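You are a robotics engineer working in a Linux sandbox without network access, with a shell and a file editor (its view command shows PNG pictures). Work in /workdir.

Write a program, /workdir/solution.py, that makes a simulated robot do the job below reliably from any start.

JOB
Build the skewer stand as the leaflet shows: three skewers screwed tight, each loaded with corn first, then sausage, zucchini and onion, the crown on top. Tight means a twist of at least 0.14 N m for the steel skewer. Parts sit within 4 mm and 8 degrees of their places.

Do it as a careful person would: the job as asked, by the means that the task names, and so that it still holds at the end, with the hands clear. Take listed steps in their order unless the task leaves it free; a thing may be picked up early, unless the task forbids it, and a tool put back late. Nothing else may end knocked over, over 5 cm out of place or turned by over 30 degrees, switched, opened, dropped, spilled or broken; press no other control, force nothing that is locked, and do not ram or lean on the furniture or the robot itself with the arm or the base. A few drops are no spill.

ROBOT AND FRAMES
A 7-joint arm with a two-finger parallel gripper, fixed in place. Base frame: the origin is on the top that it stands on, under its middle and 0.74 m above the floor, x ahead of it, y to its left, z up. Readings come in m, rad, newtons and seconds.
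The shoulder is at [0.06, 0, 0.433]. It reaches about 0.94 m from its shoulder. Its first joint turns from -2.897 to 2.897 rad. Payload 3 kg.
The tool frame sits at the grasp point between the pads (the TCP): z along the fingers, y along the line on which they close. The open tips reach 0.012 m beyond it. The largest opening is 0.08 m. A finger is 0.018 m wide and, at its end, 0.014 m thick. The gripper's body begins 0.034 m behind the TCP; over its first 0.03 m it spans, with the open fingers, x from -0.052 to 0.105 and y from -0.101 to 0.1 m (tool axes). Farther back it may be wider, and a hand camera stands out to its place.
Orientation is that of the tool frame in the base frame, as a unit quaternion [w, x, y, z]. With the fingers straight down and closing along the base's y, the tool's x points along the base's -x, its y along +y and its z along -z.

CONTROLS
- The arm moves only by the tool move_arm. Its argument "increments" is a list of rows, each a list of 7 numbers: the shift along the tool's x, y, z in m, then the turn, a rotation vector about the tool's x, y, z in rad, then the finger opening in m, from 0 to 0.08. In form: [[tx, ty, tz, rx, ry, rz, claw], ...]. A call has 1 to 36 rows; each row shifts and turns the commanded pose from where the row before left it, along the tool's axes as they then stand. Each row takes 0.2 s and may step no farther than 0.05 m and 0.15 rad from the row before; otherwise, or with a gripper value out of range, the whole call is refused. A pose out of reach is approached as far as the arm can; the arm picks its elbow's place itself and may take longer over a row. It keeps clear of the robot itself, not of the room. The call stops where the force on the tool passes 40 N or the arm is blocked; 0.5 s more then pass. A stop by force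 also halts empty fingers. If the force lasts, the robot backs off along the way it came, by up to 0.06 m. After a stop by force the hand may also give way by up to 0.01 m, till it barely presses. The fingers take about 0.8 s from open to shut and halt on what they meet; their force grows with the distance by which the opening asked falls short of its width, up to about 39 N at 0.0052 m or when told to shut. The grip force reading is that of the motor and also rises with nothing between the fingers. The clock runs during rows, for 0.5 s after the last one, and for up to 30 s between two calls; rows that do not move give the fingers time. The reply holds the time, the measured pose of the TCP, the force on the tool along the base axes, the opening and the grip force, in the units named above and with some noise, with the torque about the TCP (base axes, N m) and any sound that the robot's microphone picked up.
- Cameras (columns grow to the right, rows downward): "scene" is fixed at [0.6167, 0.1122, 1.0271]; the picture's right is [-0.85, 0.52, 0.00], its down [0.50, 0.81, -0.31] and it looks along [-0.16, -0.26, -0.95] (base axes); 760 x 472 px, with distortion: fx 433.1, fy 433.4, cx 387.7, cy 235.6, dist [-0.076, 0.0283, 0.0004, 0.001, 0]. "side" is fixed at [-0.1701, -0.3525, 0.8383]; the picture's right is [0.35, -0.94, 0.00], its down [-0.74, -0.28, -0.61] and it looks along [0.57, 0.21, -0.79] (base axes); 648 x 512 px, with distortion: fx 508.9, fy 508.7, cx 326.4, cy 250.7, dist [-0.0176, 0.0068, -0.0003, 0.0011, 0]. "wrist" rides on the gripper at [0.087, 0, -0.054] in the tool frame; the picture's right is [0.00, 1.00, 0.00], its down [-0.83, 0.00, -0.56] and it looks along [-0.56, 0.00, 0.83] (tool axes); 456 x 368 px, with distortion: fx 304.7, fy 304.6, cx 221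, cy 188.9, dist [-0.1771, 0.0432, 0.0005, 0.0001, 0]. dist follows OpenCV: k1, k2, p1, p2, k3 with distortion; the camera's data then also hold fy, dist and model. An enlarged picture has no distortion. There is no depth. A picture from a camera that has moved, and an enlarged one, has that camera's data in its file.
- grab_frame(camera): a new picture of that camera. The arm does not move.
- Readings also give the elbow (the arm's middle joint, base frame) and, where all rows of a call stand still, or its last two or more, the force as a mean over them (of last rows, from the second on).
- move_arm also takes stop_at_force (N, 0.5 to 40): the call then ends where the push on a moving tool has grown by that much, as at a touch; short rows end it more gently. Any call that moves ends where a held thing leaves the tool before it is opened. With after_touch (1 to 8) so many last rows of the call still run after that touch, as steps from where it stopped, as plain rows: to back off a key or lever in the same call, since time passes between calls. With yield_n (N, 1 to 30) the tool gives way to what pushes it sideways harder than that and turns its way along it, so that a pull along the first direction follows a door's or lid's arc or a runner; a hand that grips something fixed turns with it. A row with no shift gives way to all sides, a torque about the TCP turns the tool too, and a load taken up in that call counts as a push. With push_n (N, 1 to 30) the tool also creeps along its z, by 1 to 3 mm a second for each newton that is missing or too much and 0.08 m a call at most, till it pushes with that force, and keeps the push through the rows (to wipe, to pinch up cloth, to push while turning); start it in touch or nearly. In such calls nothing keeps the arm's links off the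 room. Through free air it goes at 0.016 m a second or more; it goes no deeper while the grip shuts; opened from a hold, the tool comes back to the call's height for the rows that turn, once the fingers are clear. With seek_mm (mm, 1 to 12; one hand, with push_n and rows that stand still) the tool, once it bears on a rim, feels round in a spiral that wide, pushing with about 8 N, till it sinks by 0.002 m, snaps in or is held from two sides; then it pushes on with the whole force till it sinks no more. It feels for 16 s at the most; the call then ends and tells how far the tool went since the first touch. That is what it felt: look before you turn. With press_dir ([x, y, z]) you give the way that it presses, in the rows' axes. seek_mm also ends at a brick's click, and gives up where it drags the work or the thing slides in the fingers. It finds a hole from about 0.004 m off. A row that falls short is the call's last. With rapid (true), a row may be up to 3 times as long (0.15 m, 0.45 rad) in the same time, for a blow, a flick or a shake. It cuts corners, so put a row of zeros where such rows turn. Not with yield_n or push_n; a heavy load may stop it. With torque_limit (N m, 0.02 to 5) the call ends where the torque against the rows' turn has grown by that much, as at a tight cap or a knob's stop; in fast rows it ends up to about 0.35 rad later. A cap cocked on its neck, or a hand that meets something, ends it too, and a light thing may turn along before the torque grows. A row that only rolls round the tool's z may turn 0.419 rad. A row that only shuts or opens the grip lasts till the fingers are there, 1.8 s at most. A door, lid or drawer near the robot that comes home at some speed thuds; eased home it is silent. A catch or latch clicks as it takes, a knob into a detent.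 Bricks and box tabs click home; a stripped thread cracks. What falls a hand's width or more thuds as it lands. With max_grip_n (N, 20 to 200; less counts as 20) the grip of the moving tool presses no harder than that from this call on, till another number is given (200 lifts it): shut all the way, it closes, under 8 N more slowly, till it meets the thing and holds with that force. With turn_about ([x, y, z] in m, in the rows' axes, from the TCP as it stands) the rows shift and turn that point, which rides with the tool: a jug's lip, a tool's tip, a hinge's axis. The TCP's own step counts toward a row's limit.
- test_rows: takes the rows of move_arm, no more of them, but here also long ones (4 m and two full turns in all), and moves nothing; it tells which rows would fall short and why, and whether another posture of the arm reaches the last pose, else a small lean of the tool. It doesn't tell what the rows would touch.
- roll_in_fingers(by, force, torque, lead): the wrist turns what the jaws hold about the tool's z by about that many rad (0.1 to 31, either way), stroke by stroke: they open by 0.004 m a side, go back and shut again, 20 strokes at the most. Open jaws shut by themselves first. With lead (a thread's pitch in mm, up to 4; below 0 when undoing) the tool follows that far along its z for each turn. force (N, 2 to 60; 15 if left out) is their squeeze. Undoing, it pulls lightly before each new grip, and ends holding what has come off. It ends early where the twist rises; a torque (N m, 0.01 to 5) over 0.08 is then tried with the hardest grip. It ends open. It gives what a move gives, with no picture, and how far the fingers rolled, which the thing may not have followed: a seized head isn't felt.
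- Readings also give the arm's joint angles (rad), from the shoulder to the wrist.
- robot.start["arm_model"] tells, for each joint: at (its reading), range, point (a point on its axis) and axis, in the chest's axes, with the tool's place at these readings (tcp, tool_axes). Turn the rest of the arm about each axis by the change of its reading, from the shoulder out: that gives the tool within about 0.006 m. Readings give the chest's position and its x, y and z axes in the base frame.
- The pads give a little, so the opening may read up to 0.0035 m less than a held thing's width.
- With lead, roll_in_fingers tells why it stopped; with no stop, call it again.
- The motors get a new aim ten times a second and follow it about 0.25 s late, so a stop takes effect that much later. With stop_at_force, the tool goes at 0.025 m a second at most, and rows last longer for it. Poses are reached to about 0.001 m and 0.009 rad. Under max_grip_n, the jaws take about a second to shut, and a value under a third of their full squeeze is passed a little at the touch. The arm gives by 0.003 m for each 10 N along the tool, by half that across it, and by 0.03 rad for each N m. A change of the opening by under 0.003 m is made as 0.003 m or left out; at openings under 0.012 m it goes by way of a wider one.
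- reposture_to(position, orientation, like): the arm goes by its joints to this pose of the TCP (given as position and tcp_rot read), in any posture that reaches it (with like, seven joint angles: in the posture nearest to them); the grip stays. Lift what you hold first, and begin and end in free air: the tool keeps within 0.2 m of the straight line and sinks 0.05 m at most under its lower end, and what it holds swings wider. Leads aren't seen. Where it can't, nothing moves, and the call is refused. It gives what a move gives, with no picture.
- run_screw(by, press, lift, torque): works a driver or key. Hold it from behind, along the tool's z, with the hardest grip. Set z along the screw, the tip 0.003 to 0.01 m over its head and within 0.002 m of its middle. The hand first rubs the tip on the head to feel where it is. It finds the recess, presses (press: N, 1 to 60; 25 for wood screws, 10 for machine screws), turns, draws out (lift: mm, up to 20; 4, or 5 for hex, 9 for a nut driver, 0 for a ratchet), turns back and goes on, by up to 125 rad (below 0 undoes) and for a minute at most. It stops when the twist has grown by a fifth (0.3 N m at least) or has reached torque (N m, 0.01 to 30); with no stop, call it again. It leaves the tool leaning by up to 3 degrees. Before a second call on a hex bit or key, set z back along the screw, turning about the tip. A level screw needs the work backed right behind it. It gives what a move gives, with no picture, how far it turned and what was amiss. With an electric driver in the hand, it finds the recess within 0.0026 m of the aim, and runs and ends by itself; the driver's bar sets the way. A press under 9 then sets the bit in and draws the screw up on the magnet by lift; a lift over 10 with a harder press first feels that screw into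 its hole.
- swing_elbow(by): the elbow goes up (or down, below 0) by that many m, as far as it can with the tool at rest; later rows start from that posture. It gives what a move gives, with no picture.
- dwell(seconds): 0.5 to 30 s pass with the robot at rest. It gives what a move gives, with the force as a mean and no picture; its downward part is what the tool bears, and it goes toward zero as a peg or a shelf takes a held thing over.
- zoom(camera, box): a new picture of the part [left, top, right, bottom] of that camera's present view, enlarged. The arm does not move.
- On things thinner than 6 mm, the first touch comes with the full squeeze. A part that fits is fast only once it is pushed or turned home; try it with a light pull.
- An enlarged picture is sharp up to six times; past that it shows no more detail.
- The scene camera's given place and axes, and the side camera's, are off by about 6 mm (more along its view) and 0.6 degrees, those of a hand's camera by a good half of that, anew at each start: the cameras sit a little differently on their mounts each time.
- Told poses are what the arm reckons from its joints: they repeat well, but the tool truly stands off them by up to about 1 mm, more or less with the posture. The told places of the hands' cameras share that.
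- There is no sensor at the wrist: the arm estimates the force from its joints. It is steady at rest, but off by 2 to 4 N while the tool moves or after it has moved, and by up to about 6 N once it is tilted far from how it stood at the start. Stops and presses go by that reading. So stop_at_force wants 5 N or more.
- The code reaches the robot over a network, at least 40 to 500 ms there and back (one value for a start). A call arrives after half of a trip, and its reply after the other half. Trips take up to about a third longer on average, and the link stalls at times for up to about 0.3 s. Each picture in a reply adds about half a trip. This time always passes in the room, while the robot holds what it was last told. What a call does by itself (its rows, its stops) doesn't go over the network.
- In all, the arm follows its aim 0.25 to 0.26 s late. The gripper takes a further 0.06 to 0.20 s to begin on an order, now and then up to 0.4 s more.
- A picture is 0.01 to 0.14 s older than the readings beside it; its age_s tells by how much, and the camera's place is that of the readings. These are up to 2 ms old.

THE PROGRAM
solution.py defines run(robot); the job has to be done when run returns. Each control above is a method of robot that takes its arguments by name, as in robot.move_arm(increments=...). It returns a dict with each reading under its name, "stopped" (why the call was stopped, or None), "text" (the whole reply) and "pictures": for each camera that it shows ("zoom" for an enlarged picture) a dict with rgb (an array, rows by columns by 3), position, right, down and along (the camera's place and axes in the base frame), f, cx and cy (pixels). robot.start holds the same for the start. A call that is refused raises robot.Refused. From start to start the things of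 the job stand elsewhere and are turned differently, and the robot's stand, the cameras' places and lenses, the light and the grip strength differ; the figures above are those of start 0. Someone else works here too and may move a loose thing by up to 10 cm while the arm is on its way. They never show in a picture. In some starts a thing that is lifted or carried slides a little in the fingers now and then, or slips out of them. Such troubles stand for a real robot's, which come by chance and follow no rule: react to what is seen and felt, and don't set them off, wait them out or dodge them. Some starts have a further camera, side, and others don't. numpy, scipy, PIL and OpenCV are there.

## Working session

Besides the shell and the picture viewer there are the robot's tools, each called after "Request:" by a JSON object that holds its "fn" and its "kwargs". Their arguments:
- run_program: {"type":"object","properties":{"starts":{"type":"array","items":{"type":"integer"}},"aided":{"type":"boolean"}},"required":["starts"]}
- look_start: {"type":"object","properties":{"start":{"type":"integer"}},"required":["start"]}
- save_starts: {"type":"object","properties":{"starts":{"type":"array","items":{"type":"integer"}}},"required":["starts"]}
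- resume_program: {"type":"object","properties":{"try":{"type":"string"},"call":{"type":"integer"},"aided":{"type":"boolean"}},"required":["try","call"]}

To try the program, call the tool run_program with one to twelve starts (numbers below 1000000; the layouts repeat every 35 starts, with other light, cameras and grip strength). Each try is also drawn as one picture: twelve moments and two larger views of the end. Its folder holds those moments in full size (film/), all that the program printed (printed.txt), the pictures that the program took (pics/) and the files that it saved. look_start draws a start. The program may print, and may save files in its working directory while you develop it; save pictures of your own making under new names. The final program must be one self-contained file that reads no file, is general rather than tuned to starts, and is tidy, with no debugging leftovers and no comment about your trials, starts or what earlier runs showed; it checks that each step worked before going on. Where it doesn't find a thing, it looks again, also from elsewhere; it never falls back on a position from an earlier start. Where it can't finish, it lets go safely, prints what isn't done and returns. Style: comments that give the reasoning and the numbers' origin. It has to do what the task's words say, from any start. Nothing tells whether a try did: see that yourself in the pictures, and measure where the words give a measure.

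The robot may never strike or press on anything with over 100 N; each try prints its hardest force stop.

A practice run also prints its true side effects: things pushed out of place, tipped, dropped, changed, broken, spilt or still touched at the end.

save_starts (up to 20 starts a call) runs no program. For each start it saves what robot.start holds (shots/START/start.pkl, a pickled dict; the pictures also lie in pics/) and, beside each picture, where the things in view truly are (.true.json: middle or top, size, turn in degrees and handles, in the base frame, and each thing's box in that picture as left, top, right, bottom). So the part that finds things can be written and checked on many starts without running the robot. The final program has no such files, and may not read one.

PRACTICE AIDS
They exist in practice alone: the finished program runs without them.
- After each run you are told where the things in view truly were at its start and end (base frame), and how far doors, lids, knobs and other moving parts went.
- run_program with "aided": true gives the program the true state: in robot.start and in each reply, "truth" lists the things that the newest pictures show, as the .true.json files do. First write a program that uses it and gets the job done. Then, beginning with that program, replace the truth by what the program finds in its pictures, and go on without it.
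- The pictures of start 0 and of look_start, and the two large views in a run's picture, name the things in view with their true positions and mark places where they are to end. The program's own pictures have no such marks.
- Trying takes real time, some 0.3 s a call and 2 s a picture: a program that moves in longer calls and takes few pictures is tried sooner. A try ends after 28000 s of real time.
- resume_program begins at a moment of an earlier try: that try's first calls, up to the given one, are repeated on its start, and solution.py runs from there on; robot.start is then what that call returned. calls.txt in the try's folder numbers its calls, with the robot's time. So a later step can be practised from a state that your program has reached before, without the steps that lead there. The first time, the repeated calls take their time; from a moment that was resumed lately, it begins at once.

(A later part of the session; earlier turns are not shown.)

```bash
cd /workdir && cat dev/t66.py; echo ------; cat dev/e21.py; echo ------; cat dev/tight.sh; echo -----; cat dev/yawlog.py; echo ----; cat dev/trace.py
```

```text
from lib import *
import re
np.set_printoptions(legacy='1.25')
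for d in sorted(glob.glob('/workdir/runs/029_*')+glob.glob('/workdir/runs/036_*')):
    run=d.split('/')[-1]; R=Replay(run); T=open(R.dir+'/trace.txt').read()
    looks=[c for c in R.calls if c[10]]
    g=None
    for i in range(3):
        try: a=T.index('TIGHTEN %d'%i)
        except ValueError: continue
        nt=int(re.findall(r'(\d+)/\d+ TIGHTEN %d'%i,T)[0]); sk=re.findall(r'(\d+)/\d+   sink off.* z 0.01[5-9]',T[:a])
        n0=int(sk[-1]); b=R.builder(nt+9); stud=b.layout.stud(i)[:3,3]
        tw=[(int(x),float(y)) for x,y in re.findall(r'(\d+)/\d+   twist (\S+)',T[a:])][:4]
        def yaw(c,tol=0.012):
            s=[t for t in c[10] if t['name']=='steel skewer' and apart(t['centre'],stud)<tol]; p=[t for t in c[10] if t['name']=='skewer pan']
            return (s[0]['yaw']-p[0]['yaw'],s[0]['centre'][2]) if s and p else None
        y0=[yaw(c) for c in looks if c[0]<=n0 and c[0]>n0-8 and yaw(c)]
        y1=[yaw(c) for c in looks if nt<=c[0]<tw[0][0]-4 and yaw(c)]
        y2=[yaw(c) for c in looks if c[0]>tw[-1][0] and yaw(c)]
        if not(y0 and y1 and y2): continue
        C={c[0]:c for c in R.calls}
        print(run,i,'rod %4.0f foot %4.0f last %4.0f'%tuple(np.degrees(wrap(np.radians(y0[-1][0]-y))) for y in (y1[-1][0],y2[0][0],y2[-1][0])),'felt %.2f'%np.mean([t[1] for t in tw]),'side %+d'%np.sign(tool_of(C[tw[0][0]])[2,1]),'twist %.0f'%np.degrees(polar(tool_of(C[tw[0][0]]))[3]),'in pan %.0f'%np.degrees(wrap(heading(tool_of(C[tw[0][0]])[:3,0])-heading(stud-b.layout.pan[:3,3]))),'F',[np.round(np.linalg.norm(np.subtract(C[t[0]-2][6],C[t[0]-1][6])[:2]),0) for t in tw],'o',[C[t[0]-2][8] for t in tw])
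------
def restore(robot,run,n):
    S=pickle.load(open(f'/workdir/runs/{run}/states.pkl','rb'))[0]; st=S[max(k for k in S if k<=n)]
    b=Builder.__new__(Builder); b.robot=robot; b.arm=Arm(robot); b.camera=Camera.__new__(Camera); b.camera.__dict__.update(error=st['error'],wood=st['wood'],seat=st['seat'],doubt=0.002)
    L=b.layout=Layout(Room(*st['room']),st['pan']); L.order=st.get('order',(0,1,2)); L.stacks=[list(x) for x in st['stacks']]; L.loose=[Part(*p) for p in st['loose']]
    b.held=st['held'] and Part(*st['held'][:2]); b.in_sight=st['held'] and st['held'][2]; b.surveyed=True; b.way_out=[]
    if b.held: b.arm.opening=0.0
    return b
def yaw(b,i):
    T=b.robot.grab_frame(camera='scene')['truth']
    s=[t['yaw'] for t in T if t['name']=='steel skewer' and apart(t['centre'],b.layout.stud(i)[:3,3])<0.02]
    if not s: T=T+b.robot.grab_frame(camera='wrist')['truth']; s=[t['yaw'] for t in T if t['name']=='steel skewer' and apart(t['centre'],b.layout.stud(i)[:3,3])<0.02]
    p=[t for t in T if t['name']=='skewer pan'][0]
    return (wrap(178.-(s[0]-p['yaw']),360) if s else None),p['centre'][:2],p['yaw']
def gripat(side,roll,lean,h,x,z):
    turn = Rotation.align_vectors([UP, (1, 0, 0)], [unit(np.array([lean, roll * side, -1])), (1, 0, 0)],weights=[np.inf, 1])[0].as_matrix()
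    return pose(h * UP, turn) @ pose((-x, 0, -z))
def _run(robot):
    b=restore(robot,'043_start27',317); a=b.arm; i=2; stud=b.layout.stud(i)
    def stroke(start,ang,step=0.03,off=(0,0,0),n=200,**k):
        a.grip(0.0,max_grip_n=n); o,g=a.reading['opening'],a.reading['grip_force']
        d=np.array([unit(start[:3,0]*[1,1,0]),unit(start[:3,1]*[1,1,0]),UP]).T@off
        P=[shifted(p,d) for p in [start]+b.turning(i,start,ang,step)]; a.send(a.rows(P),**k); a.grip(0.04); b.move([start]); return g
    base=(0.14,0.62,0.025,0.003,0.009)
    def plan(side,v): return b.layout.plan_turn(i,gripat(side,*v),HOVER-0.025,0.04,[2])[0]
    def loosen():
        p=plan(-1,base); b.reach_down([p],'foot'); L=b.turning(i,p.path[0],0.26)[-1]; b.move([L])
        for _ in range(4):
            y=yaw(b,i)[0]
            if y<-20: break
            stroke(L,-min(0.26,np.radians(y+24)))
        b.move([p.path[0]]); b.withdraw()
    for side,v,off,step in VARIANTS:
        loosen(); p=plan(side,v)
        if p.gap<0.003: print(side,v,'gap',p.gap); continue
        try: b.reach_down([p],'foot')
        except Setback as e: print(side,v,'touch',a.reading['position']); b.withdraw(); continue
        Y=[yaw(b,i)[0]]
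        for _ in range(4): g=stroke(p.path[0],0.26,step,off,20); Y.append(yaw(b,i)[0])
        print(side,v,off,step,'gap %.0f'%(p.gap*1e3),Y,g); b.withdraw()
B=(0.14,0.75,0.025,-0.002,0.009); Z=(0,0,0)
VARIANTS=[(1,v,Z,0.03) for v in (
(0.14,0.75,0.025,-0.002,0.012),(0.14,0.75,0.025,-0.002,0.0135),(0.14,0.75,0.025,-0.002,0.015),
(0.11,0.75,0.025,-0.002,0.0105),(0.11,0.75,0.025,-0.002,0.012),(0.11,0.75,0.025,-0.002,0.0135),
(0.14,0.75,0.023,-0.002,0.012),(0.14,0.75,0.023,-0.002,0.0135),(0.14,0.75,0.025,-0.005,0.012),(0.14,0.75,0.025,0.002,0.012),
(0.14,0.62,0.025,-0.002,0.012),(0.18,0.75,0.025,-0.002,0.012))]
------
for d in /workdir/runs/$1; do echo "== $(basename $d) $(grep -h GRIP $d/trace.txt | cut -d' ' -f3)"; grep -h "TIGHTEN\|reach foot\|twist -\?0\.[0-9][0-9] \|  yaw" $d/trace.txt | python3 -c "
import sys,re
for l in sys.stdin:
    if 'TIGHTEN' in l: print(l.split()[-1],end='')
    elif 'reach foot' in l: m=re.search(r'gap (\d+) side (\S+) \[\((\S+),',l); y0=None if not m or m[3]=='None' else float(m[3]); print(' ',m and m[2],end=': '); n=0; A=[]; W=[]
    elif 'yaw' in l:
        m=re.search(r'yaw \((\S+),.* F \[(.*)\]',l); y=None if m[1]=='None' else float(m[1])
        A.append('?' if None in (y,y0) else '%.0f'%((y0-y+180)%360-180)); W.append(float(tw)); n+=1
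        if n==5: print(' '.join(A),'felt %.2f'%(sum(W[2:])/3),end=' | ')
    elif re.search(r'  twist',l): tw=l.split()[2]
print()
"; done
-----
# dev: the true thread angle after each stroke (aided)
def _yaw(b,i):
    T=b.robot.grab_frame(camera='scene').get('truth')
    if not T: return None
    f=lambda T:[t for t in T if t['name']=='steel skewer' and apart(t['centre'],b.layout.stud(i)[:3,3])<0.02]
    if not f(T) and 'side' in b.robot.start['pictures']: T=T+b.robot.grab_frame(camera='side')['truth']
    s=f(T); p=[t for t in T if t['name']=='skewer pan']
    return (s[0]['yaw']-p[0]['yaw'] if s and p else None),(p[0]['centre'][:2],p[0]['yaw']) if p else None
def _w(s,o,i,*a):
    c=[c for c in _CALLS[-4:]]; _say(s.robot,'    yaw',_yaw(s,i),'F',np.round(np.subtract(c[1][6],c[2][6]),0))
_wrap(Builder,'wrench',_w)
_wrap(Builder,'reach_down',lambda s,o,p,what:_say(s.robot,'  reach',what,'gap %.0f'%(o.gap*1e3),'side %+d'%np.sign(o.path[0][2,1]),[_yaw(s,i) for i in range(3) if apart(s.layout.stud(i)[:3,3],s.arm.tool[:3,3])<0.02]))
_wrap(Arm,'grip',lambda a,o,x,**k:k.get('max_grip_n')==200 and not hasattr(a,'_g') and (setattr(a,'_g',1),_say(a.robot,'GRIP',a.reading['grip_force'])))
----
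# dev only: prints what the job does, and the truth beside it when aided
import time as _time, traceback as _tb, pickle
np.set_printoptions(precision=4,suppress=True,linewidth=200)
_KIND={'corn wheel':'corn','sausage slice':'sausage','zucchini slice':'zucchini','onion slice':'onion','steel skewer':'skewer','skewer crown':'crown','skewer pan':'pan'}
class _Spy:
    def __init__(s,r): s.r=r; s.start=r.start; s.Refused=r.Refused; s.n=0; s.t=0; s.truth=r.start.get('truth')
    def __getattr__(s,name):
        f=getattr(s.r,name)
        def g(**k):
            s.n+=1; o=f(**k); s.t=o.get('time',s.t)
            if o.get('truth'): s.truth=o['truth']
            _CALLS.append((s.n,s.t,name,*[o.get(k) for k in ('position','tcp_rot','joint angles','wrist_force','wrist_torque','opening','stopped','truth')]))
            heard=[l for l in o['text'].split('\n') if l.startswith('heard')]
            if o.get('stopped') or heard: _say(s,'  !',(o.get('stopped') or '').split(';')[0].replace('the force on the tool changed by as much as was asked','touch')[:150],*heard,'z',o['position'][2],'F',o['wrist_force'])
            return o
        return g
_OUT=open('trace.txt','w'); _CALLS=[]
def _say(r,*a): print('%d/%.0f'%(r.n,r.t),*a,file=_OUT,flush=True)
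def print(*a,_p=print,**k):
    _p(*a,**k)
    if 'file' not in k: _p('>>',*a,file=_OUT,flush=True)
def _near(r,kind,p):
    c=[t for t in (r.truth or []) if _KIND.get(t['name'])==kind]
    if not c: return ''
    t=min(c,key=lambda t:np.linalg.norm(np.array(t['centre'])-p)); return 'true-est %s tilt %s'%(((np.array(t['centre'])-p)*1e3).round(1),t['tilt'])
def _mid(kind,P): return place(P,(0.0105,0,0.017) if kind=='crown' else (0,0,(FOODS[kind].height if kind in FOODS else 0.156)/2))
def _wrap(cls,name,after,before=None):
    f=getattr(cls,name)
    def g(self,*a,**k):
        if before: before(self,*a,**k)
        o=f(self,*a,**k)
        if after: after(self,o,*a,**k)
        return o
    setattr(cls,name,g)
_VIEWS=[]
def _looked(s,v): (_VIEWS.append((s.robot.n,v.opening,dict(position=v.told[:3,3],right=v.told[:3,0],down=v.told[:3,1],along=v.told[:3,2]))),_keep(s))
_wrap(Scout,'look',_looked)
def _state(s):
    L=s.layout
    return dict(error=s.camera.error,wood=s.camera.wood,seat=s.camera.seat,room=(L.room.corner,*L.room.frames),pan=L.pan,order=L.order,stacks=[list(x) for x in L.stacks],loose=[(p.kind,p.pose,p.belief) for p in L.loose],held=s.held and (s.held.kind,s.held.pose,s.in_sight))
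_STATES={}
def _keep(s):
    if s.layout: _STATES[s.robot.n]=_state(s)
def _surveyed(s,o):
    _say(s.robot,'surveyed; seat',(s.camera.error[:3,3]*1e3).round(1),'pan',s.layout.pan[:2,3],_near(s.robot,'pan',place(s.layout.pan,(0.0117,0,0.013))),{k:[round(float(p.belief),1) for p in s.layout.loose if p.kind==k] for k in NEEDED})
_wrap(Scout,'survey',_surveyed)
_wrap(Scout,'locate',lambda s,o,part,views:(len(views)>1 or not o) and _say(s.robot,'  locate',len(views),part.kind,o,part.spot.round(3),'tilt %.0f'%np.degrees(tilt(part.pose)),_near(s.robot,part.kind,_mid(part.kind,part.pose))))
_wrap(Handler,'close_in',lambda s,p,part,*a:_say(s.robot,'  plan gap %.0f lean %.2f r %.2f twist %.0f q3 %.2f'%(p.gap*1e3,np.pi-tilt(p.path[0]),apart(part.spot,SHOULDER),np.degrees(polar(p.path[0])[3]),s.arm.reading['joint angles'][2])))
def _cg(s,view):
    _keep(s); P=view.tool@s.held.pose; now=s.measure_held(view,s.in_sight,0.002); d=inverse(s.in_sight)@now.pose
    _say(s.robot,'  held o',s.arm.reading['opening'],'ref-est',((s.in_sight-s.held.pose)[:3,3]*1e3).round(1),'now-ref',((now.pose-s.in_sight)[:3,3]*1e3).round(1),'%.1f deg s%.2f'%(np.degrees(np.linalg.norm(rotation_vector(d))),now.support),_near(s.robot,s.held.kind,_mid(s.held.kind,P)))
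_wrap(Handler,'check_grip',None,_cg)
_wrap(Scout,'locate_pan',lambda s,o,v:apart(s._pan[:3,3],s.layout.pan[:3,3])>0.0006 and _say(s.robot,'  pan moved',((s.layout.pan-s._pan)[:2,3]*1e3).round(1),'%.2f deg'%np.degrees(rotation_vector(s.layout.pan@inverse(s._pan))[2])),lambda s,v:setattr(s,'_pan',s.layout.pan))
_wrap(Scout,'follow_pan',lambda s,o:_say(s.robot,'  follow_pan',((s.layout.pan-s._pan0)[:2,3]*1e3).round(1),'%.2f deg'%np.degrees(rotation_vector(s.layout.pan@inverse(s._pan0))[2]),_near(s.robot,'pan',place(s.layout.pan,(0.0117,0,0.013)))),lambda s:setattr(s,'_pan0',s.layout.pan))
def _st(a,o,point,target,n): a._aim=(point,target); a._off=(place(a.tool,point)-target)[:2]
_wrap(Arm,'steer',_st)
_wrap(Arm,'sink',lambda a,o,*x,**k:k and _say(a.robot,'  sink off',(a._off*1e3).round(1),'->',((place(a.tool,a._aim[0])-a._aim[1])[:2]*1e3).round(1),'z %.4f'%place(a.tool,a._aim[0])[2]))
_wrap(Arm,'swing_to',None,lambda a,g:a.robot.n>40 and _say(a.robot,'  reposture from',np.round(a.reading['joint angles'],2)))
for _n in ('screw_on','tighten','load','set_down'):
    _wrap(Builder,_n,None,lambda s,*a,_n=_n:(_keep(s),_say(s.robot,_n.upper(),*a)))
def _tr(s,index,*a): _say(s.robot,'  skewer',[(t['centre'][2],t['yaw'],t['tilt']) for t in (s.robot.truth or []) if t['name']=='steel skewer' and apart(t['centre'],s.layout.stud(index)[:3,3])<0.02])
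_wrap(Builder,'screw_on',lambda s,o,i:_tr(s,i)); _wrap(Builder,'tighten',lambda s,o,i:(_tr(s,i),))
_wrap(Builder,'wrench',lambda s,o,*a:_say(s.robot,'  twist %.2f'%o,_CALLS[-4][8]))
_wrap(Scout,'in_place',lambda s,o,part:_say(s.robot,'  in_place',o,'looks',sum(v[0]>s._n0 for v in _VIEWS),_near(s.robot,part.kind,_mid(part.kind,part.pose))),lambda s,p:setattr(s,'_n0',s.robot.n))
def _sw(a):
    out=unit(Posture(a.tool[None]).wrist[0]-SHOULDER); left,e=unit(np.cross(UP,out)),a.reading['elbow']-SHOULDER
    return np.arctan2(e@left,e@np.cross(out,left))
_wrap(Arm,'lift_elbow',lambda a,o:abs(a._s[0])>0.2 and _say(a.robot,'  elbow %.2f -> %.2f q3 %.2f'%(a._s[0],_sw(a),a.reading['joint angles'][2]),((a.tool-a._s[1])[:3,3]*1e3).round(1)),lambda a:setattr(a,'_s',(_sw(a),a.tool)))
_wrap(Layout,'best_pull',lambda s,o,part,like:print('pull',part.kind,o))
_run=run
def run(robot):
    spy=_Spy(robot); t0=_time.time()
    try: _run(spy)
    except Exception: print(_tb.format_exc())
    finally:
        _say(spy,'END real %.0f cpu %.0f'%(_time.time()-t0,_time.process_time())); pickle.dump((_STATES,_VIEWS,_CALLS),open('states.pkl','wb'))
```

```bash
cd /workdir && cat src/a_base.py src/f_world.py src/g_arm.py
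```

```text
"""Build the upright skewer stand of the leaflet.

The hand camera surveys the table, is calibrated on the pan, and then looks at each part
again just before it is taken and just before it is put on. Lengths are in m, angles in
rad; a pose is a 4 x 4 matrix. Sizes of parts, room and hand were measured in calibrated
pictures, except where a comment names the robot's description.
"""
from collections import namedtuple
from contextlib import suppress
from copy import copy
from functools import cache, partial
from itertools import chain, permutations, product, repeat

import cv2
import numpy as np
from scipy.spatial import cKDTree
from scipy.spatial.transform import Rotation

UP = np.array([0.0, 0.0, 1.0])
TURN = 2 * np.pi


# ---------------------------------------------------------------------------- geometry

def pose(position=(0, 0, 0), turn=(0, 0, 0)):
    """A pose from a position and either a rotation vector or a matrix of axes."""
    result = np.eye(4)
    result[:3, :3] = turn if np.ndim(turn) == 2 else Rotation.from_rotvec(turn).as_matrix()
    result[:3, 3] = position
    return result


def place(frame, points):
    return np.asarray(points) @ frame[:3, :3].T + frame[:3, 3]


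def inverse(frame):
    return pose(-frame[:3, 3] @ frame[:3, :3], frame[:3, :3].T)


def shifted(frame, by):
    return pose(by) @ frame


def rotation_vector(matrix):
    return Rotation.from_matrix(matrix[:3, :3]).as_rotvec()


def unit(vectors):
    return vectors / (np.linalg.norm(vectors, axis=-1, keepdims=True) + 1e-12)


def dot(a, b):
    return (a * b).sum(-1, keepdims=True)


def heading(vector):
    return np.arctan2(vector[1], vector[0])


def level(angle):
    """The level unit vector with this heading."""
    return np.stack([np.cos(angle), np.sin(angle), np.zeros_like(angle)], -1)


def wrap(angle, period=TURN):
    return (angle + period / 2) % period - period / 2


def tilt(frame):
    return np.arccos(np.clip(frame[2, 2], -1, 1))


def apart(a, b):
    """Distance on the table's plane."""
    return np.linalg.norm(np.asarray(a)[..., :2] - np.asarray(b)[..., :2], axis=-1)


def circle(radius, height, count=48, centre=(0, 0, 0)):
    return radius * level(np.arange(count) * TURN / count) + height * UP + centre


def line(start, end, step):
    count = int(np.ceil(np.linalg.norm(np.subtract(end, start)) / step)) + 1
    return np.linspace(start, end, count)


def ramp(value, low, high):
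    """0 at low, 1 at high and straight between."""
    return np.clip((value - low) / (high - low), 0, 1)


# ---------------------------------------------------------------------------- clearance

SHOULDER = np.array([0.06, 0.0, 0.433])  # from the robot's description
# Twist is the hand's heading less that of the arm; at 0 the camera is on the robot's side.
# The last joint allows -119 to 209 degrees, of which 14 at each end are kept in reserve.
TWIST_MIDDLE, TWIST_PLAY = np.radians(45), np.radians(150)
PLATE = np.array([[-0.19, -0.13, 0.06], [0.157, 0.217, 0.102]])  # the robot's foot plate
THIRDS = np.array([pose(turn=k * TURN / 3 * UP) for k in range(3)])
AMPLE = 0.03  # any wider gap is as good as this one


class Box:
    """A block in some frame's axes, with its edges rounded by a radius."""

    def __init__(self, low, high, frame=np.eye(4), rounding=0.0):
        self.pose, self.rounding = frame @ pose(np.add(low, high) / 2), rounding
        self.half = (np.subtract(high, low) / 2 - rounding).clip(0)
        self.corners = place(self.pose, np.unique(self.half * list(product((-1, 1), repeat=3)), axis=0))

    def distance_within(self, points):
        """Distance of points given in the block's own axes; below 0 inside."""
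        beyond = abs(points) - self.half
        return np.linalg.norm(beyond.clip(0), axis=-1) + beyond.max(-1).clip(max=0) - self.rounding

    def distance(self, points):
        return self.distance_within(place(inverse(self.pose), points))


def hand_boxes(opening):
    """The hand and wrist in tool axes."""
    boxes = [
        Box((-0.022, -0.102, -0.10), (0.022, 0.102, -0.034), rounding=0.008),  # body
        Box((-0.053, -0.015, -0.083), (-0.02, 0.015, -0.045), rounding=0.003),  # cable socket
        Box((0.02, -0.005, -0.098), (0.085, 0.005, -0.071)),  # camera stalk
        Box((-0.013,) * 3, (0.013,) * 3, pose((0.094, 0, -0.068), (0, -0.597, 0))),  # camera
        Box((-0.044, -0.044, -0.156), (0.044, 0.044, -0.104), rounding=0.026),  # last link
        Box((-0.03, -0.094, -0.145), (0.03, 0, -0.10), rounding=0.02),  # its grip
        Box((-0.007, 0.03, -0.128), (0.007, 0.098, -0.09), rounding=0.007),  # the cable
        Box((-0.046, -0.046, -0.30), (0.046, 0.046, -0.11), rounding=0.046),  # its motor
    ]
    for side in (pose(), pose(turn=np.pi * UP)):
        boxes.append(Box((-0.009, opening / 2, -0.012), (0.009, opening / 2 + 0.014, 0.012), side))
        boxes.append(Box((-0.011, opening / 2, -0.037), (0.011, opening / 2 + 0.027, -0.012), side))
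    return boxes


def drums(kind):
    """A part as upright cylinders: the middle of each one's underside, its radius and its height."""
    if kind in FOODS:
        return [(np.zeros(3), *FOODS[kind][:2])]
    if kind == "skewer":
        return [(np.zeros(3), FOOT_RADIUS, FOOT_HEIGHT), (np.zeros(3), ROD_RADIUS, SKEWER_LENGTH)]
    if kind == "pan":
        return ([(np.zeros(3), PAN_RADIUS, PAN_HEIGHT)]
                + [((HANDLE_END - 0.01, side * (HANDLE_SIDE - 0.01), 0), 0.011, PAN_HEIGHT) for side in (-1, 1)]
                + [(stud, ROD_RADIUS, STUD_TOP) for stud in -circle(STUD_CIRCLE, 0, 3)])
    return ([(np.zeros(3), KNOB_RADIUS, KNOB_TOP)]
            + [(ring, RING_RADIUS, RING_HEIGHT) for ring in circle(STUD_CIRCLE, 0, 3)]
            + [(arm, 0.007, 2 * RING_HEIGHT) for arm in circle(STUD_CIRCLE / 2, 0, 3)])


def part_boxes(kind, frame):
    return [Box((-radius, -radius, 0), (radius, radius, height), frame @ pose(middle), min(radius, height) / 2.5)
            for middle, radius, height in drums(kind)]


@cache
def part_points(kind):
    """Points on a part's surface, 0.012 apart at most, so that no finger fits between."""
    return np.vstack([circle(radius, z, 3 + int(radius / 0.002), middle)
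                      for middle, radius, height in drums(kind) for z in line([0], [height], 0.012)[:, 0]])


def hide_part(view, kind, frame):
    for middle, radius, height in drums(kind):
        view.hide(place(frame, np.vstack([circle(radius + 0.002, z, 12, middle) for z in (-0.001, height + 0.002)])))


class Posture:
    """The arm's posture for each of some tool poses, with the elbow up or swung to the left.

    The lengths are those of the arm's model: 0.327 from shoulder to elbow, 0.393 on to the
    wrist, 0.088 across to the last joint and 0.207 along that to the TCP. The forearm's own
    axis runs 0.212 rad steeper than the line from elbow to wrist.
    """
    UPPER, FORE, STRETCHED = 0.3266, 0.3928, 0.7194

    def __init__(self, tools, swing=0.0):
        axis = tools[:, :3, 2]
        behind = tools[:, :3, 3] - 0.207 * axis
        hinge = left = unit(np.cross(UP, behind - SHOULDER))
        for _ in range(4):
            aside = unit(np.cross(hinge, axis))
            wrist = behind + 0.088 * aside
            span = np.linalg.norm(wrist - SHOULDER, axis=1, keepdims=True)
            out, left = (wrist - SHOULDER) / span, unit(np.cross(UP, wrist - SHOULDER))
            above = np.cos(swing) * np.cross(out, left) + np.sin(swing) * left
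            left = np.cross(above, out)
            bend = np.arccos(((span ** 2 + self.FORE ** 2 - self.UPPER ** 2) / (2 * span * self.FORE)).clip(-1, 1))
            forearm = np.cos(bend + 0.212) * out - np.sin(bend + 0.212) * above
            # Where forearm and tool are nearly in line, the elbow gives way instead of the hinge.
            across = np.cross(forearm, axis)
            hinge = unit(across * np.sign(dot(across, left)) + 0.25 * left)
        elbow = wrist - self.FORE * (np.cos(bend) * out - np.sin(bend) * above)
        self.wrist, self.span = wrist, span[:, 0]
        self.wrist_bend = np.arctan2(dot(np.cross(forearm, axis), hinge), dot(forearm, axis))[:, 0]
        self.twist = np.arctan2(-dot(tools[:, :3, 0], hinge), dot(tools[:, :3, 0], aside))[:, 0]
        balls = [(wrist - back * forearm + side * hinge, 0.05)  # the forearm bulges to the left
                 for back in (0, 0.08, 0.16) for side in (0, 0.04, 0.08)]
        balls += [(wrist - back * forearm, 0.065) for back in (0.24, 0.32)]
        balls += [(elbow + side * left, 0.07) for side in (-0.05, 0.05)]
        self.balls = np.stack([centre for centre, _ in balls], 1)
        self.radii = np.array([radius for _, radius in balls])

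    def possible(self):
        """Whether the joints allow each pose: their ranges in the model, less a margin."""
        return ((self.span > 0.222) & (self.span < self.STRETCHED - 0.003) & (self.wrist_bend > -0.45)
                & (abs(wrap(self.twist - TWIST_MIDDLE)) < TWIST_PLAY))


class Room:
    """What stands fast: blocks, and points on the thin things that could poke the hand's flat sides."""

    def __init__(self, corner, leaflet, board):
        self.corner, self.frames = corner, (leaflet, board)
        slope = pose((LEAFLET_FOOT, 0, 0), (0, -LEAFLET_LEAN, 0))
        length = LEAFLET_TOP / np.cos(LEAFLET_LEAN)
        self.card = Box((-0.006, LEAFLET_FROM, 0), (0, LEAFLET_TO, length), leaflet @ slope)
        self.prop = Box((-0.13, LEAFLET_FROM + OVERHANG, 0), (0, LEAFLET_TO - OVERHANG, length), leaflet @ slope)
        self.board, self.plate = Box(*BOARD, board), Box(*PLATE)
        self.fixtures = [
            Box((-1, -1, -1), (2, 0, 2), corner),  # side wall
            Box((-1, -1, -1), (-0.005, 2, 2), corner),  # back wall
            Box((-1, 0.3, 0.23), (0.03, 2, 2), corner),  # its window frame
            self.card, self.prop,
            Box((-0.13, WORK_WIDTH, 0), (0, 2, length), corner @ slope),  # the other leaflet
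            Box((0, WORK_WIDTH, 0), (0.52, 2, 0.13), corner),  # the jars
        ]
        self.robot = [self.plate, Box((-0.085, -0.085, -0.43), (0.085, 0.085, 0.1), pose(SHOULDER), 0.085)]
        rim = self.plate.corners[[1, 3, 7, 5, 1]]
        inward = line([0], [OVERHANG], 0.01)[:, 0]
        ends = product([-0.002], [*LEAFLET_FROM + inward, *LEAFLET_TO - inward], line([0], [length], 0.01)[:, 0])
        self.points = np.vstack([place(leaflet @ slope, list(ends))]
                                + [line(a, b, 0.012) - drop * UP for a, b in zip(rim, rim[1:]) for drop in (0, 0.04)])

    def distance(self, points, blocks=None):
        return np.min([block.distance(points) for block in blocks or self.fixtures + self.robot], 0)

    def headroom(self, points):
        """How far points are above the table or the cutting board."""
        return np.minimum(points[..., 2], self.board.distance(points))

    def past_board(self, points):
        """How far points lie beyond the board's edge, seen from above; below 0 on the board."""
        return (abs(place(inverse(self.board.pose), points)) - self.board.half)[..., :2].max(-1)

    def flat(self, frame):
        """A part's pose, laid flat on the board or, at least half a foot's radius from it, on the table."""
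        height = BOARD_HEIGHT * (self.past_board(frame[:3, 3]) < FOOT_RADIUS / 2)
        return pose((*frame[:2, 3], height), heading(frame[:3, 0]) * UP)

    def rests(self, kind, frame):
        """How a part seen about here may lie, the likeliest first: flat, or propped on the board's edge."""
        spot, found = frame[:3, 3] * [1, 1, 0], [self.flat(frame)]
        local, half, beyond = place(inverse(self.board.pose), spot) * [1, 1, 0], self.board.half, self.past_board(spot)
        if kind in FOODS and FOOT_RADIUS / 2 < beyond < FOODS[kind].radius + 0.015:
            radius, height = FOODS[kind][:2]
            outward = self.board.pose[:3, :3] @ unit((local - local.clip(0.01 - half, half - 0.01)) * [1, 1, 0])
            # Propped up, its top face lies about 0.007 farther out than its underside.
            lean = np.arctan(BOARD_HEIGHT / (radius + np.clip(beyond - 0.007, 0, radius)))
            propped = pose(spot + np.sin(lean) * (radius * UP - height * outward), lean * np.cross(UP, outward))
            found.insert(0 if beyond < radius + 0.003 else 1, propped)
        return found

    def in_line(self, eye, point):
        """Whether neither the leaflet nor the plate lies between an eye and a point."""
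        return self.distance(line(eye, point, 0.005), [self.card, self.prop, self.plate]).min() > 0

    def on_table(self, point, margin=0.0):
        x, y, _ = place(inverse(self.corner), point)
        return margin < x < TABLE_DEPTH - margin and margin < y < WORK_WIDTH - margin

    def clearance(self, tools, boxes, points):
        """For each tool pose, the least gap from arm and boxes to the room or these points."""
        gap = least_over_corners(self.distance, tools, boxes)
        points = np.vstack([points, self.points])
        tall = cKDTree(points[points[:, 2] > PLATE[1, 2] + 0.001])
        for swing in (-0.15, 0.3):  # on the way down the elbow drifts, mostly to the left
            arm = Posture(tools, swing)
            to_arm = np.minimum(self.distance(arm.balls, self.fixtures), tall.query(arm.balls)[0]) - arm.radii
            gap = np.minimum(gap, to_arm.min(1))
        tree = cKDTree(points)
        for box in boxes:
            # Only points that could narrow the gap count, and none where the hand is deep in something.
            frames = tools @ box.pose
            reach = (np.linalg.norm(box.half) + box.rounding + gap.clip(0, AMPLE)) * (gap > -0.01)
            near = tree.query_ball_point(frames[:, :3, 3], reach, return_sorted=False)
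            owner = np.repeat(np.arange(len(tools)), [len(some) for some in near])
            offset = points[np.fromiter(chain(*near), int)] - frames[owner, :3, 3]
            np.minimum.at(gap, owner, box.distance_within(np.einsum("ni,nij->nj", offset, frames[owner, :3, :3])))
        return np.minimum(gap, AMPLE)


def least_over_corners(distance, tools, boxes):
    """For each tool pose, the least of a distance over the rounded corners of these boxes."""
    corners = np.vstack([box.corners for box in boxes])
    rounding = np.concatenate([np.full(len(box.corners), box.rounding) for box in boxes])
    return (distance(corners @ tools[:, :3, :3].transpose(0, 2, 1) + tools[:, None, :3, 3]) - rounding).min(1)


# ---------------------------------------------------------------------------- the arm

FINGERS_DOWN = pose(turn=np.diag([-1.0, 1.0, -1.0]))
TOUCH = 6.0  # N; the force reading wanders by up to 4 N in motion


def bearing(point):
    return heading(point - SHOULDER)


def hand_pose(position, twist, pitch=0.0):
    """Fingers down; with a pitch above 0 the hand leans away from its camera."""
    position = np.asarray(position, float)
    return pose(position, (bearing(position) + twist) * UP) @ FINGERS_DOWN @ pose(turn=(0, pitch, 0))


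def polar(tool):
    """A tool pose as bearing, radius, height, twist and lean (two numbers)."""
    position, turn = tool[:3, 3], (tool @ FINGERS_DOWN)[:3, :3]
    _, _, z, w = Rotation.from_matrix(turn).as_quat()
    yaw = 2 * np.arctan2(z, w)
    lean = rotation_vector(pose(turn=-yaw * UP)[:3, :3] @ turn)
    twist = wrap(yaw - bearing(position) - TWIST_MIDDLE) + TWIST_MIDDLE
    return np.array([bearing(position), apart(position, SHOULDER), position[2], twist, *lean[:2]])


def from_polar(numbers):
    angle, radius, height, twist, *lean = numbers
    position = SHOULDER * [1, 1, 0] + radius * level(angle) + height * UP
    return pose(position, (angle + twist) * UP) @ pose(turn=(*lean, 0)) @ FINGERS_DOWN


def arc(start, end):
    """Poses from one to another, round the shoulder and within the last joint's range."""
    a, b = polar(start), polar(end)
    change = b - a
    length = np.linalg.norm([change[0] * max(a[1], b[1]), change[1], change[2]])
    angle = abs(change[0] + change[3]) + np.linalg.norm(change[4:])
    count = int(np.ceil(max(length / 0.045, angle / 0.135, 1e-9)))
    return [from_polar(a + change * k / count) for k in range(1, count + 1)]


def straight(start, end):
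    shift, turn = end[:3, 3] - start[:3, 3], rotation_vector(end @ inverse(start))
    count = int(np.ceil(max(np.linalg.norm(shift) / 0.049, np.linalg.norm(turn) / 0.148, 1e-9)))
    return [pose(start[:3, 3] + shift * k / count, pose(turn=turn * k / count)[:3, :3] @ start[:3, :3])
            for k in range(1, count + 1)]


class Arm:
    """Moves are worked out from the measured pose, so that errors do not add up."""

    def __init__(self, robot):
        self.robot, self.reading = robot, robot.start
        self.opening = min(robot.start["opening"], 0.08)

    @property
    def tool(self):
        w, x, y, z = self.reading["tcp_rot"]
        return pose(self.reading["position"], Rotation.from_quat([x, y, z, w]).as_matrix())

    def rows(self, poses, start=None, openings=None):
        """The robot rounds each row to four decimals, so each row makes up for those before it."""
        reached, rows = self.tool if start is None else start, []
        for goal, opening in zip(poses, openings or repeat(self.opening)):
            step = inverse(reached) @ goal
            row = np.r_[step[:3, 3], rotation_vector(step), opening].round(4)
            reached = reached @ pose(row[:3], row[3:6])
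            rows.append(row.tolist())
        return rows

    def send(self, rows, **options):
        """Run rows; returns whether they ran to their end."""
        for first in range(0, len(rows), 36):
            self.reading = self.robot.move_arm(increments=rows[first:first + 36], **options)
            if self.reading["stopped"]:
                return False
        return True

    def still(self, count):
        return [[0.0] * 6 + [float(self.opening)]] * count

    def follow(self, poses, rest=0, **options):
        """Go through these poses in steps that a row allows, then stand for some rows."""
        steps = [step for a, b in zip([self.tool, *poses], poses) for step in straight(a, b)]
        return self.send(self.rows(steps) + self.still(rest), **options)

    def steer(self, point, target, steps):
        """Sink by 0.001 at a time, bringing a point of the tool over a target.

        The joints stick and slip by about 0.001 of the tool's way, so corrections at rest
        only hunt to and fro. In steady small steps the arm follows to 0.0002.
        """
        for count in range(steps):
            off = (target - place(self.tool, point)) * [1, 1, 0]
            if count and np.linalg.norm(off) < 0.0003:
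                break
            self.follow([shifted(self.tool, (0.7 if count else 1) * off - 0.001 * UP)])

    def sink(self, depth, gently=0.0):
        """Go straight down till something is touched; over the first part in steps of 0.001."""
        stops = [*np.arange(0.001, min(gently, depth), 0.001), depth]
        return self.follow([shifted(self.tool, -stop * UP) for stop in stops], stop_at_force=TOUCH)

    def grip(self, opening, **options):
        self.opening = opening
        self.send(self.still(1), **options)

    def reaches(self, poses):
        """Ask the robot whether it can follow these poses."""
        picks = np.unique(np.linspace(0, len(poses) - 1, 36).astype(int))
        reply = self.robot.test_rows(increments=self.rows([poses[k] for k in picks]))
        return "every row is in reach" in reply["text"]

    @property
    def winding(self):
        """How far the upper arm's two turning joints have run against each other."""
        return abs(self.reading["joint angles"][2])

    def lift_elbow(self):
        """The arm picks its elbow's place itself, but the plans reckon with an elbow that is up.

        Once the upper arm is wound by nearly a quarter turn, lifting would wind it further.
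        """
        out = unit(Posture(self.tool[None]).wrist[0] - SHOULDER)
        left, elbow = unit(np.cross(UP, out)), self.reading["elbow"] - SHOULDER
        if abs(np.arctan2(elbow @ left, elbow @ np.cross(out, left))) > 0.2 and self.winding < 1.4:
            self.reading = self.robot.swing_elbow(by=0.1)

    def swing_to(self, goal):
        """Go by the joints into the posture with the elbow straight above the forearm.

        On long sweeps by rows the elbow drifts aside, towards the post of the robot's stand.
        """
        x, y, z, w = map(float, Rotation.from_matrix(goal[:3, :3]).as_quat())
        angle, radius, _, twist, _, _ = map(float, polar(goal))
        lean = 3 * (radius - 0.52)  # the upper arm's, by the arm's model
        self.reading = self.robot.reposture_to(
            position=[float(value) for value in goal[:3, 3]], orientation=[w, x, y, z],
            like=[angle, lean, 0.0, 2.3, 0.0, 1.2, -twist])
        self.send(self.still(1))
```

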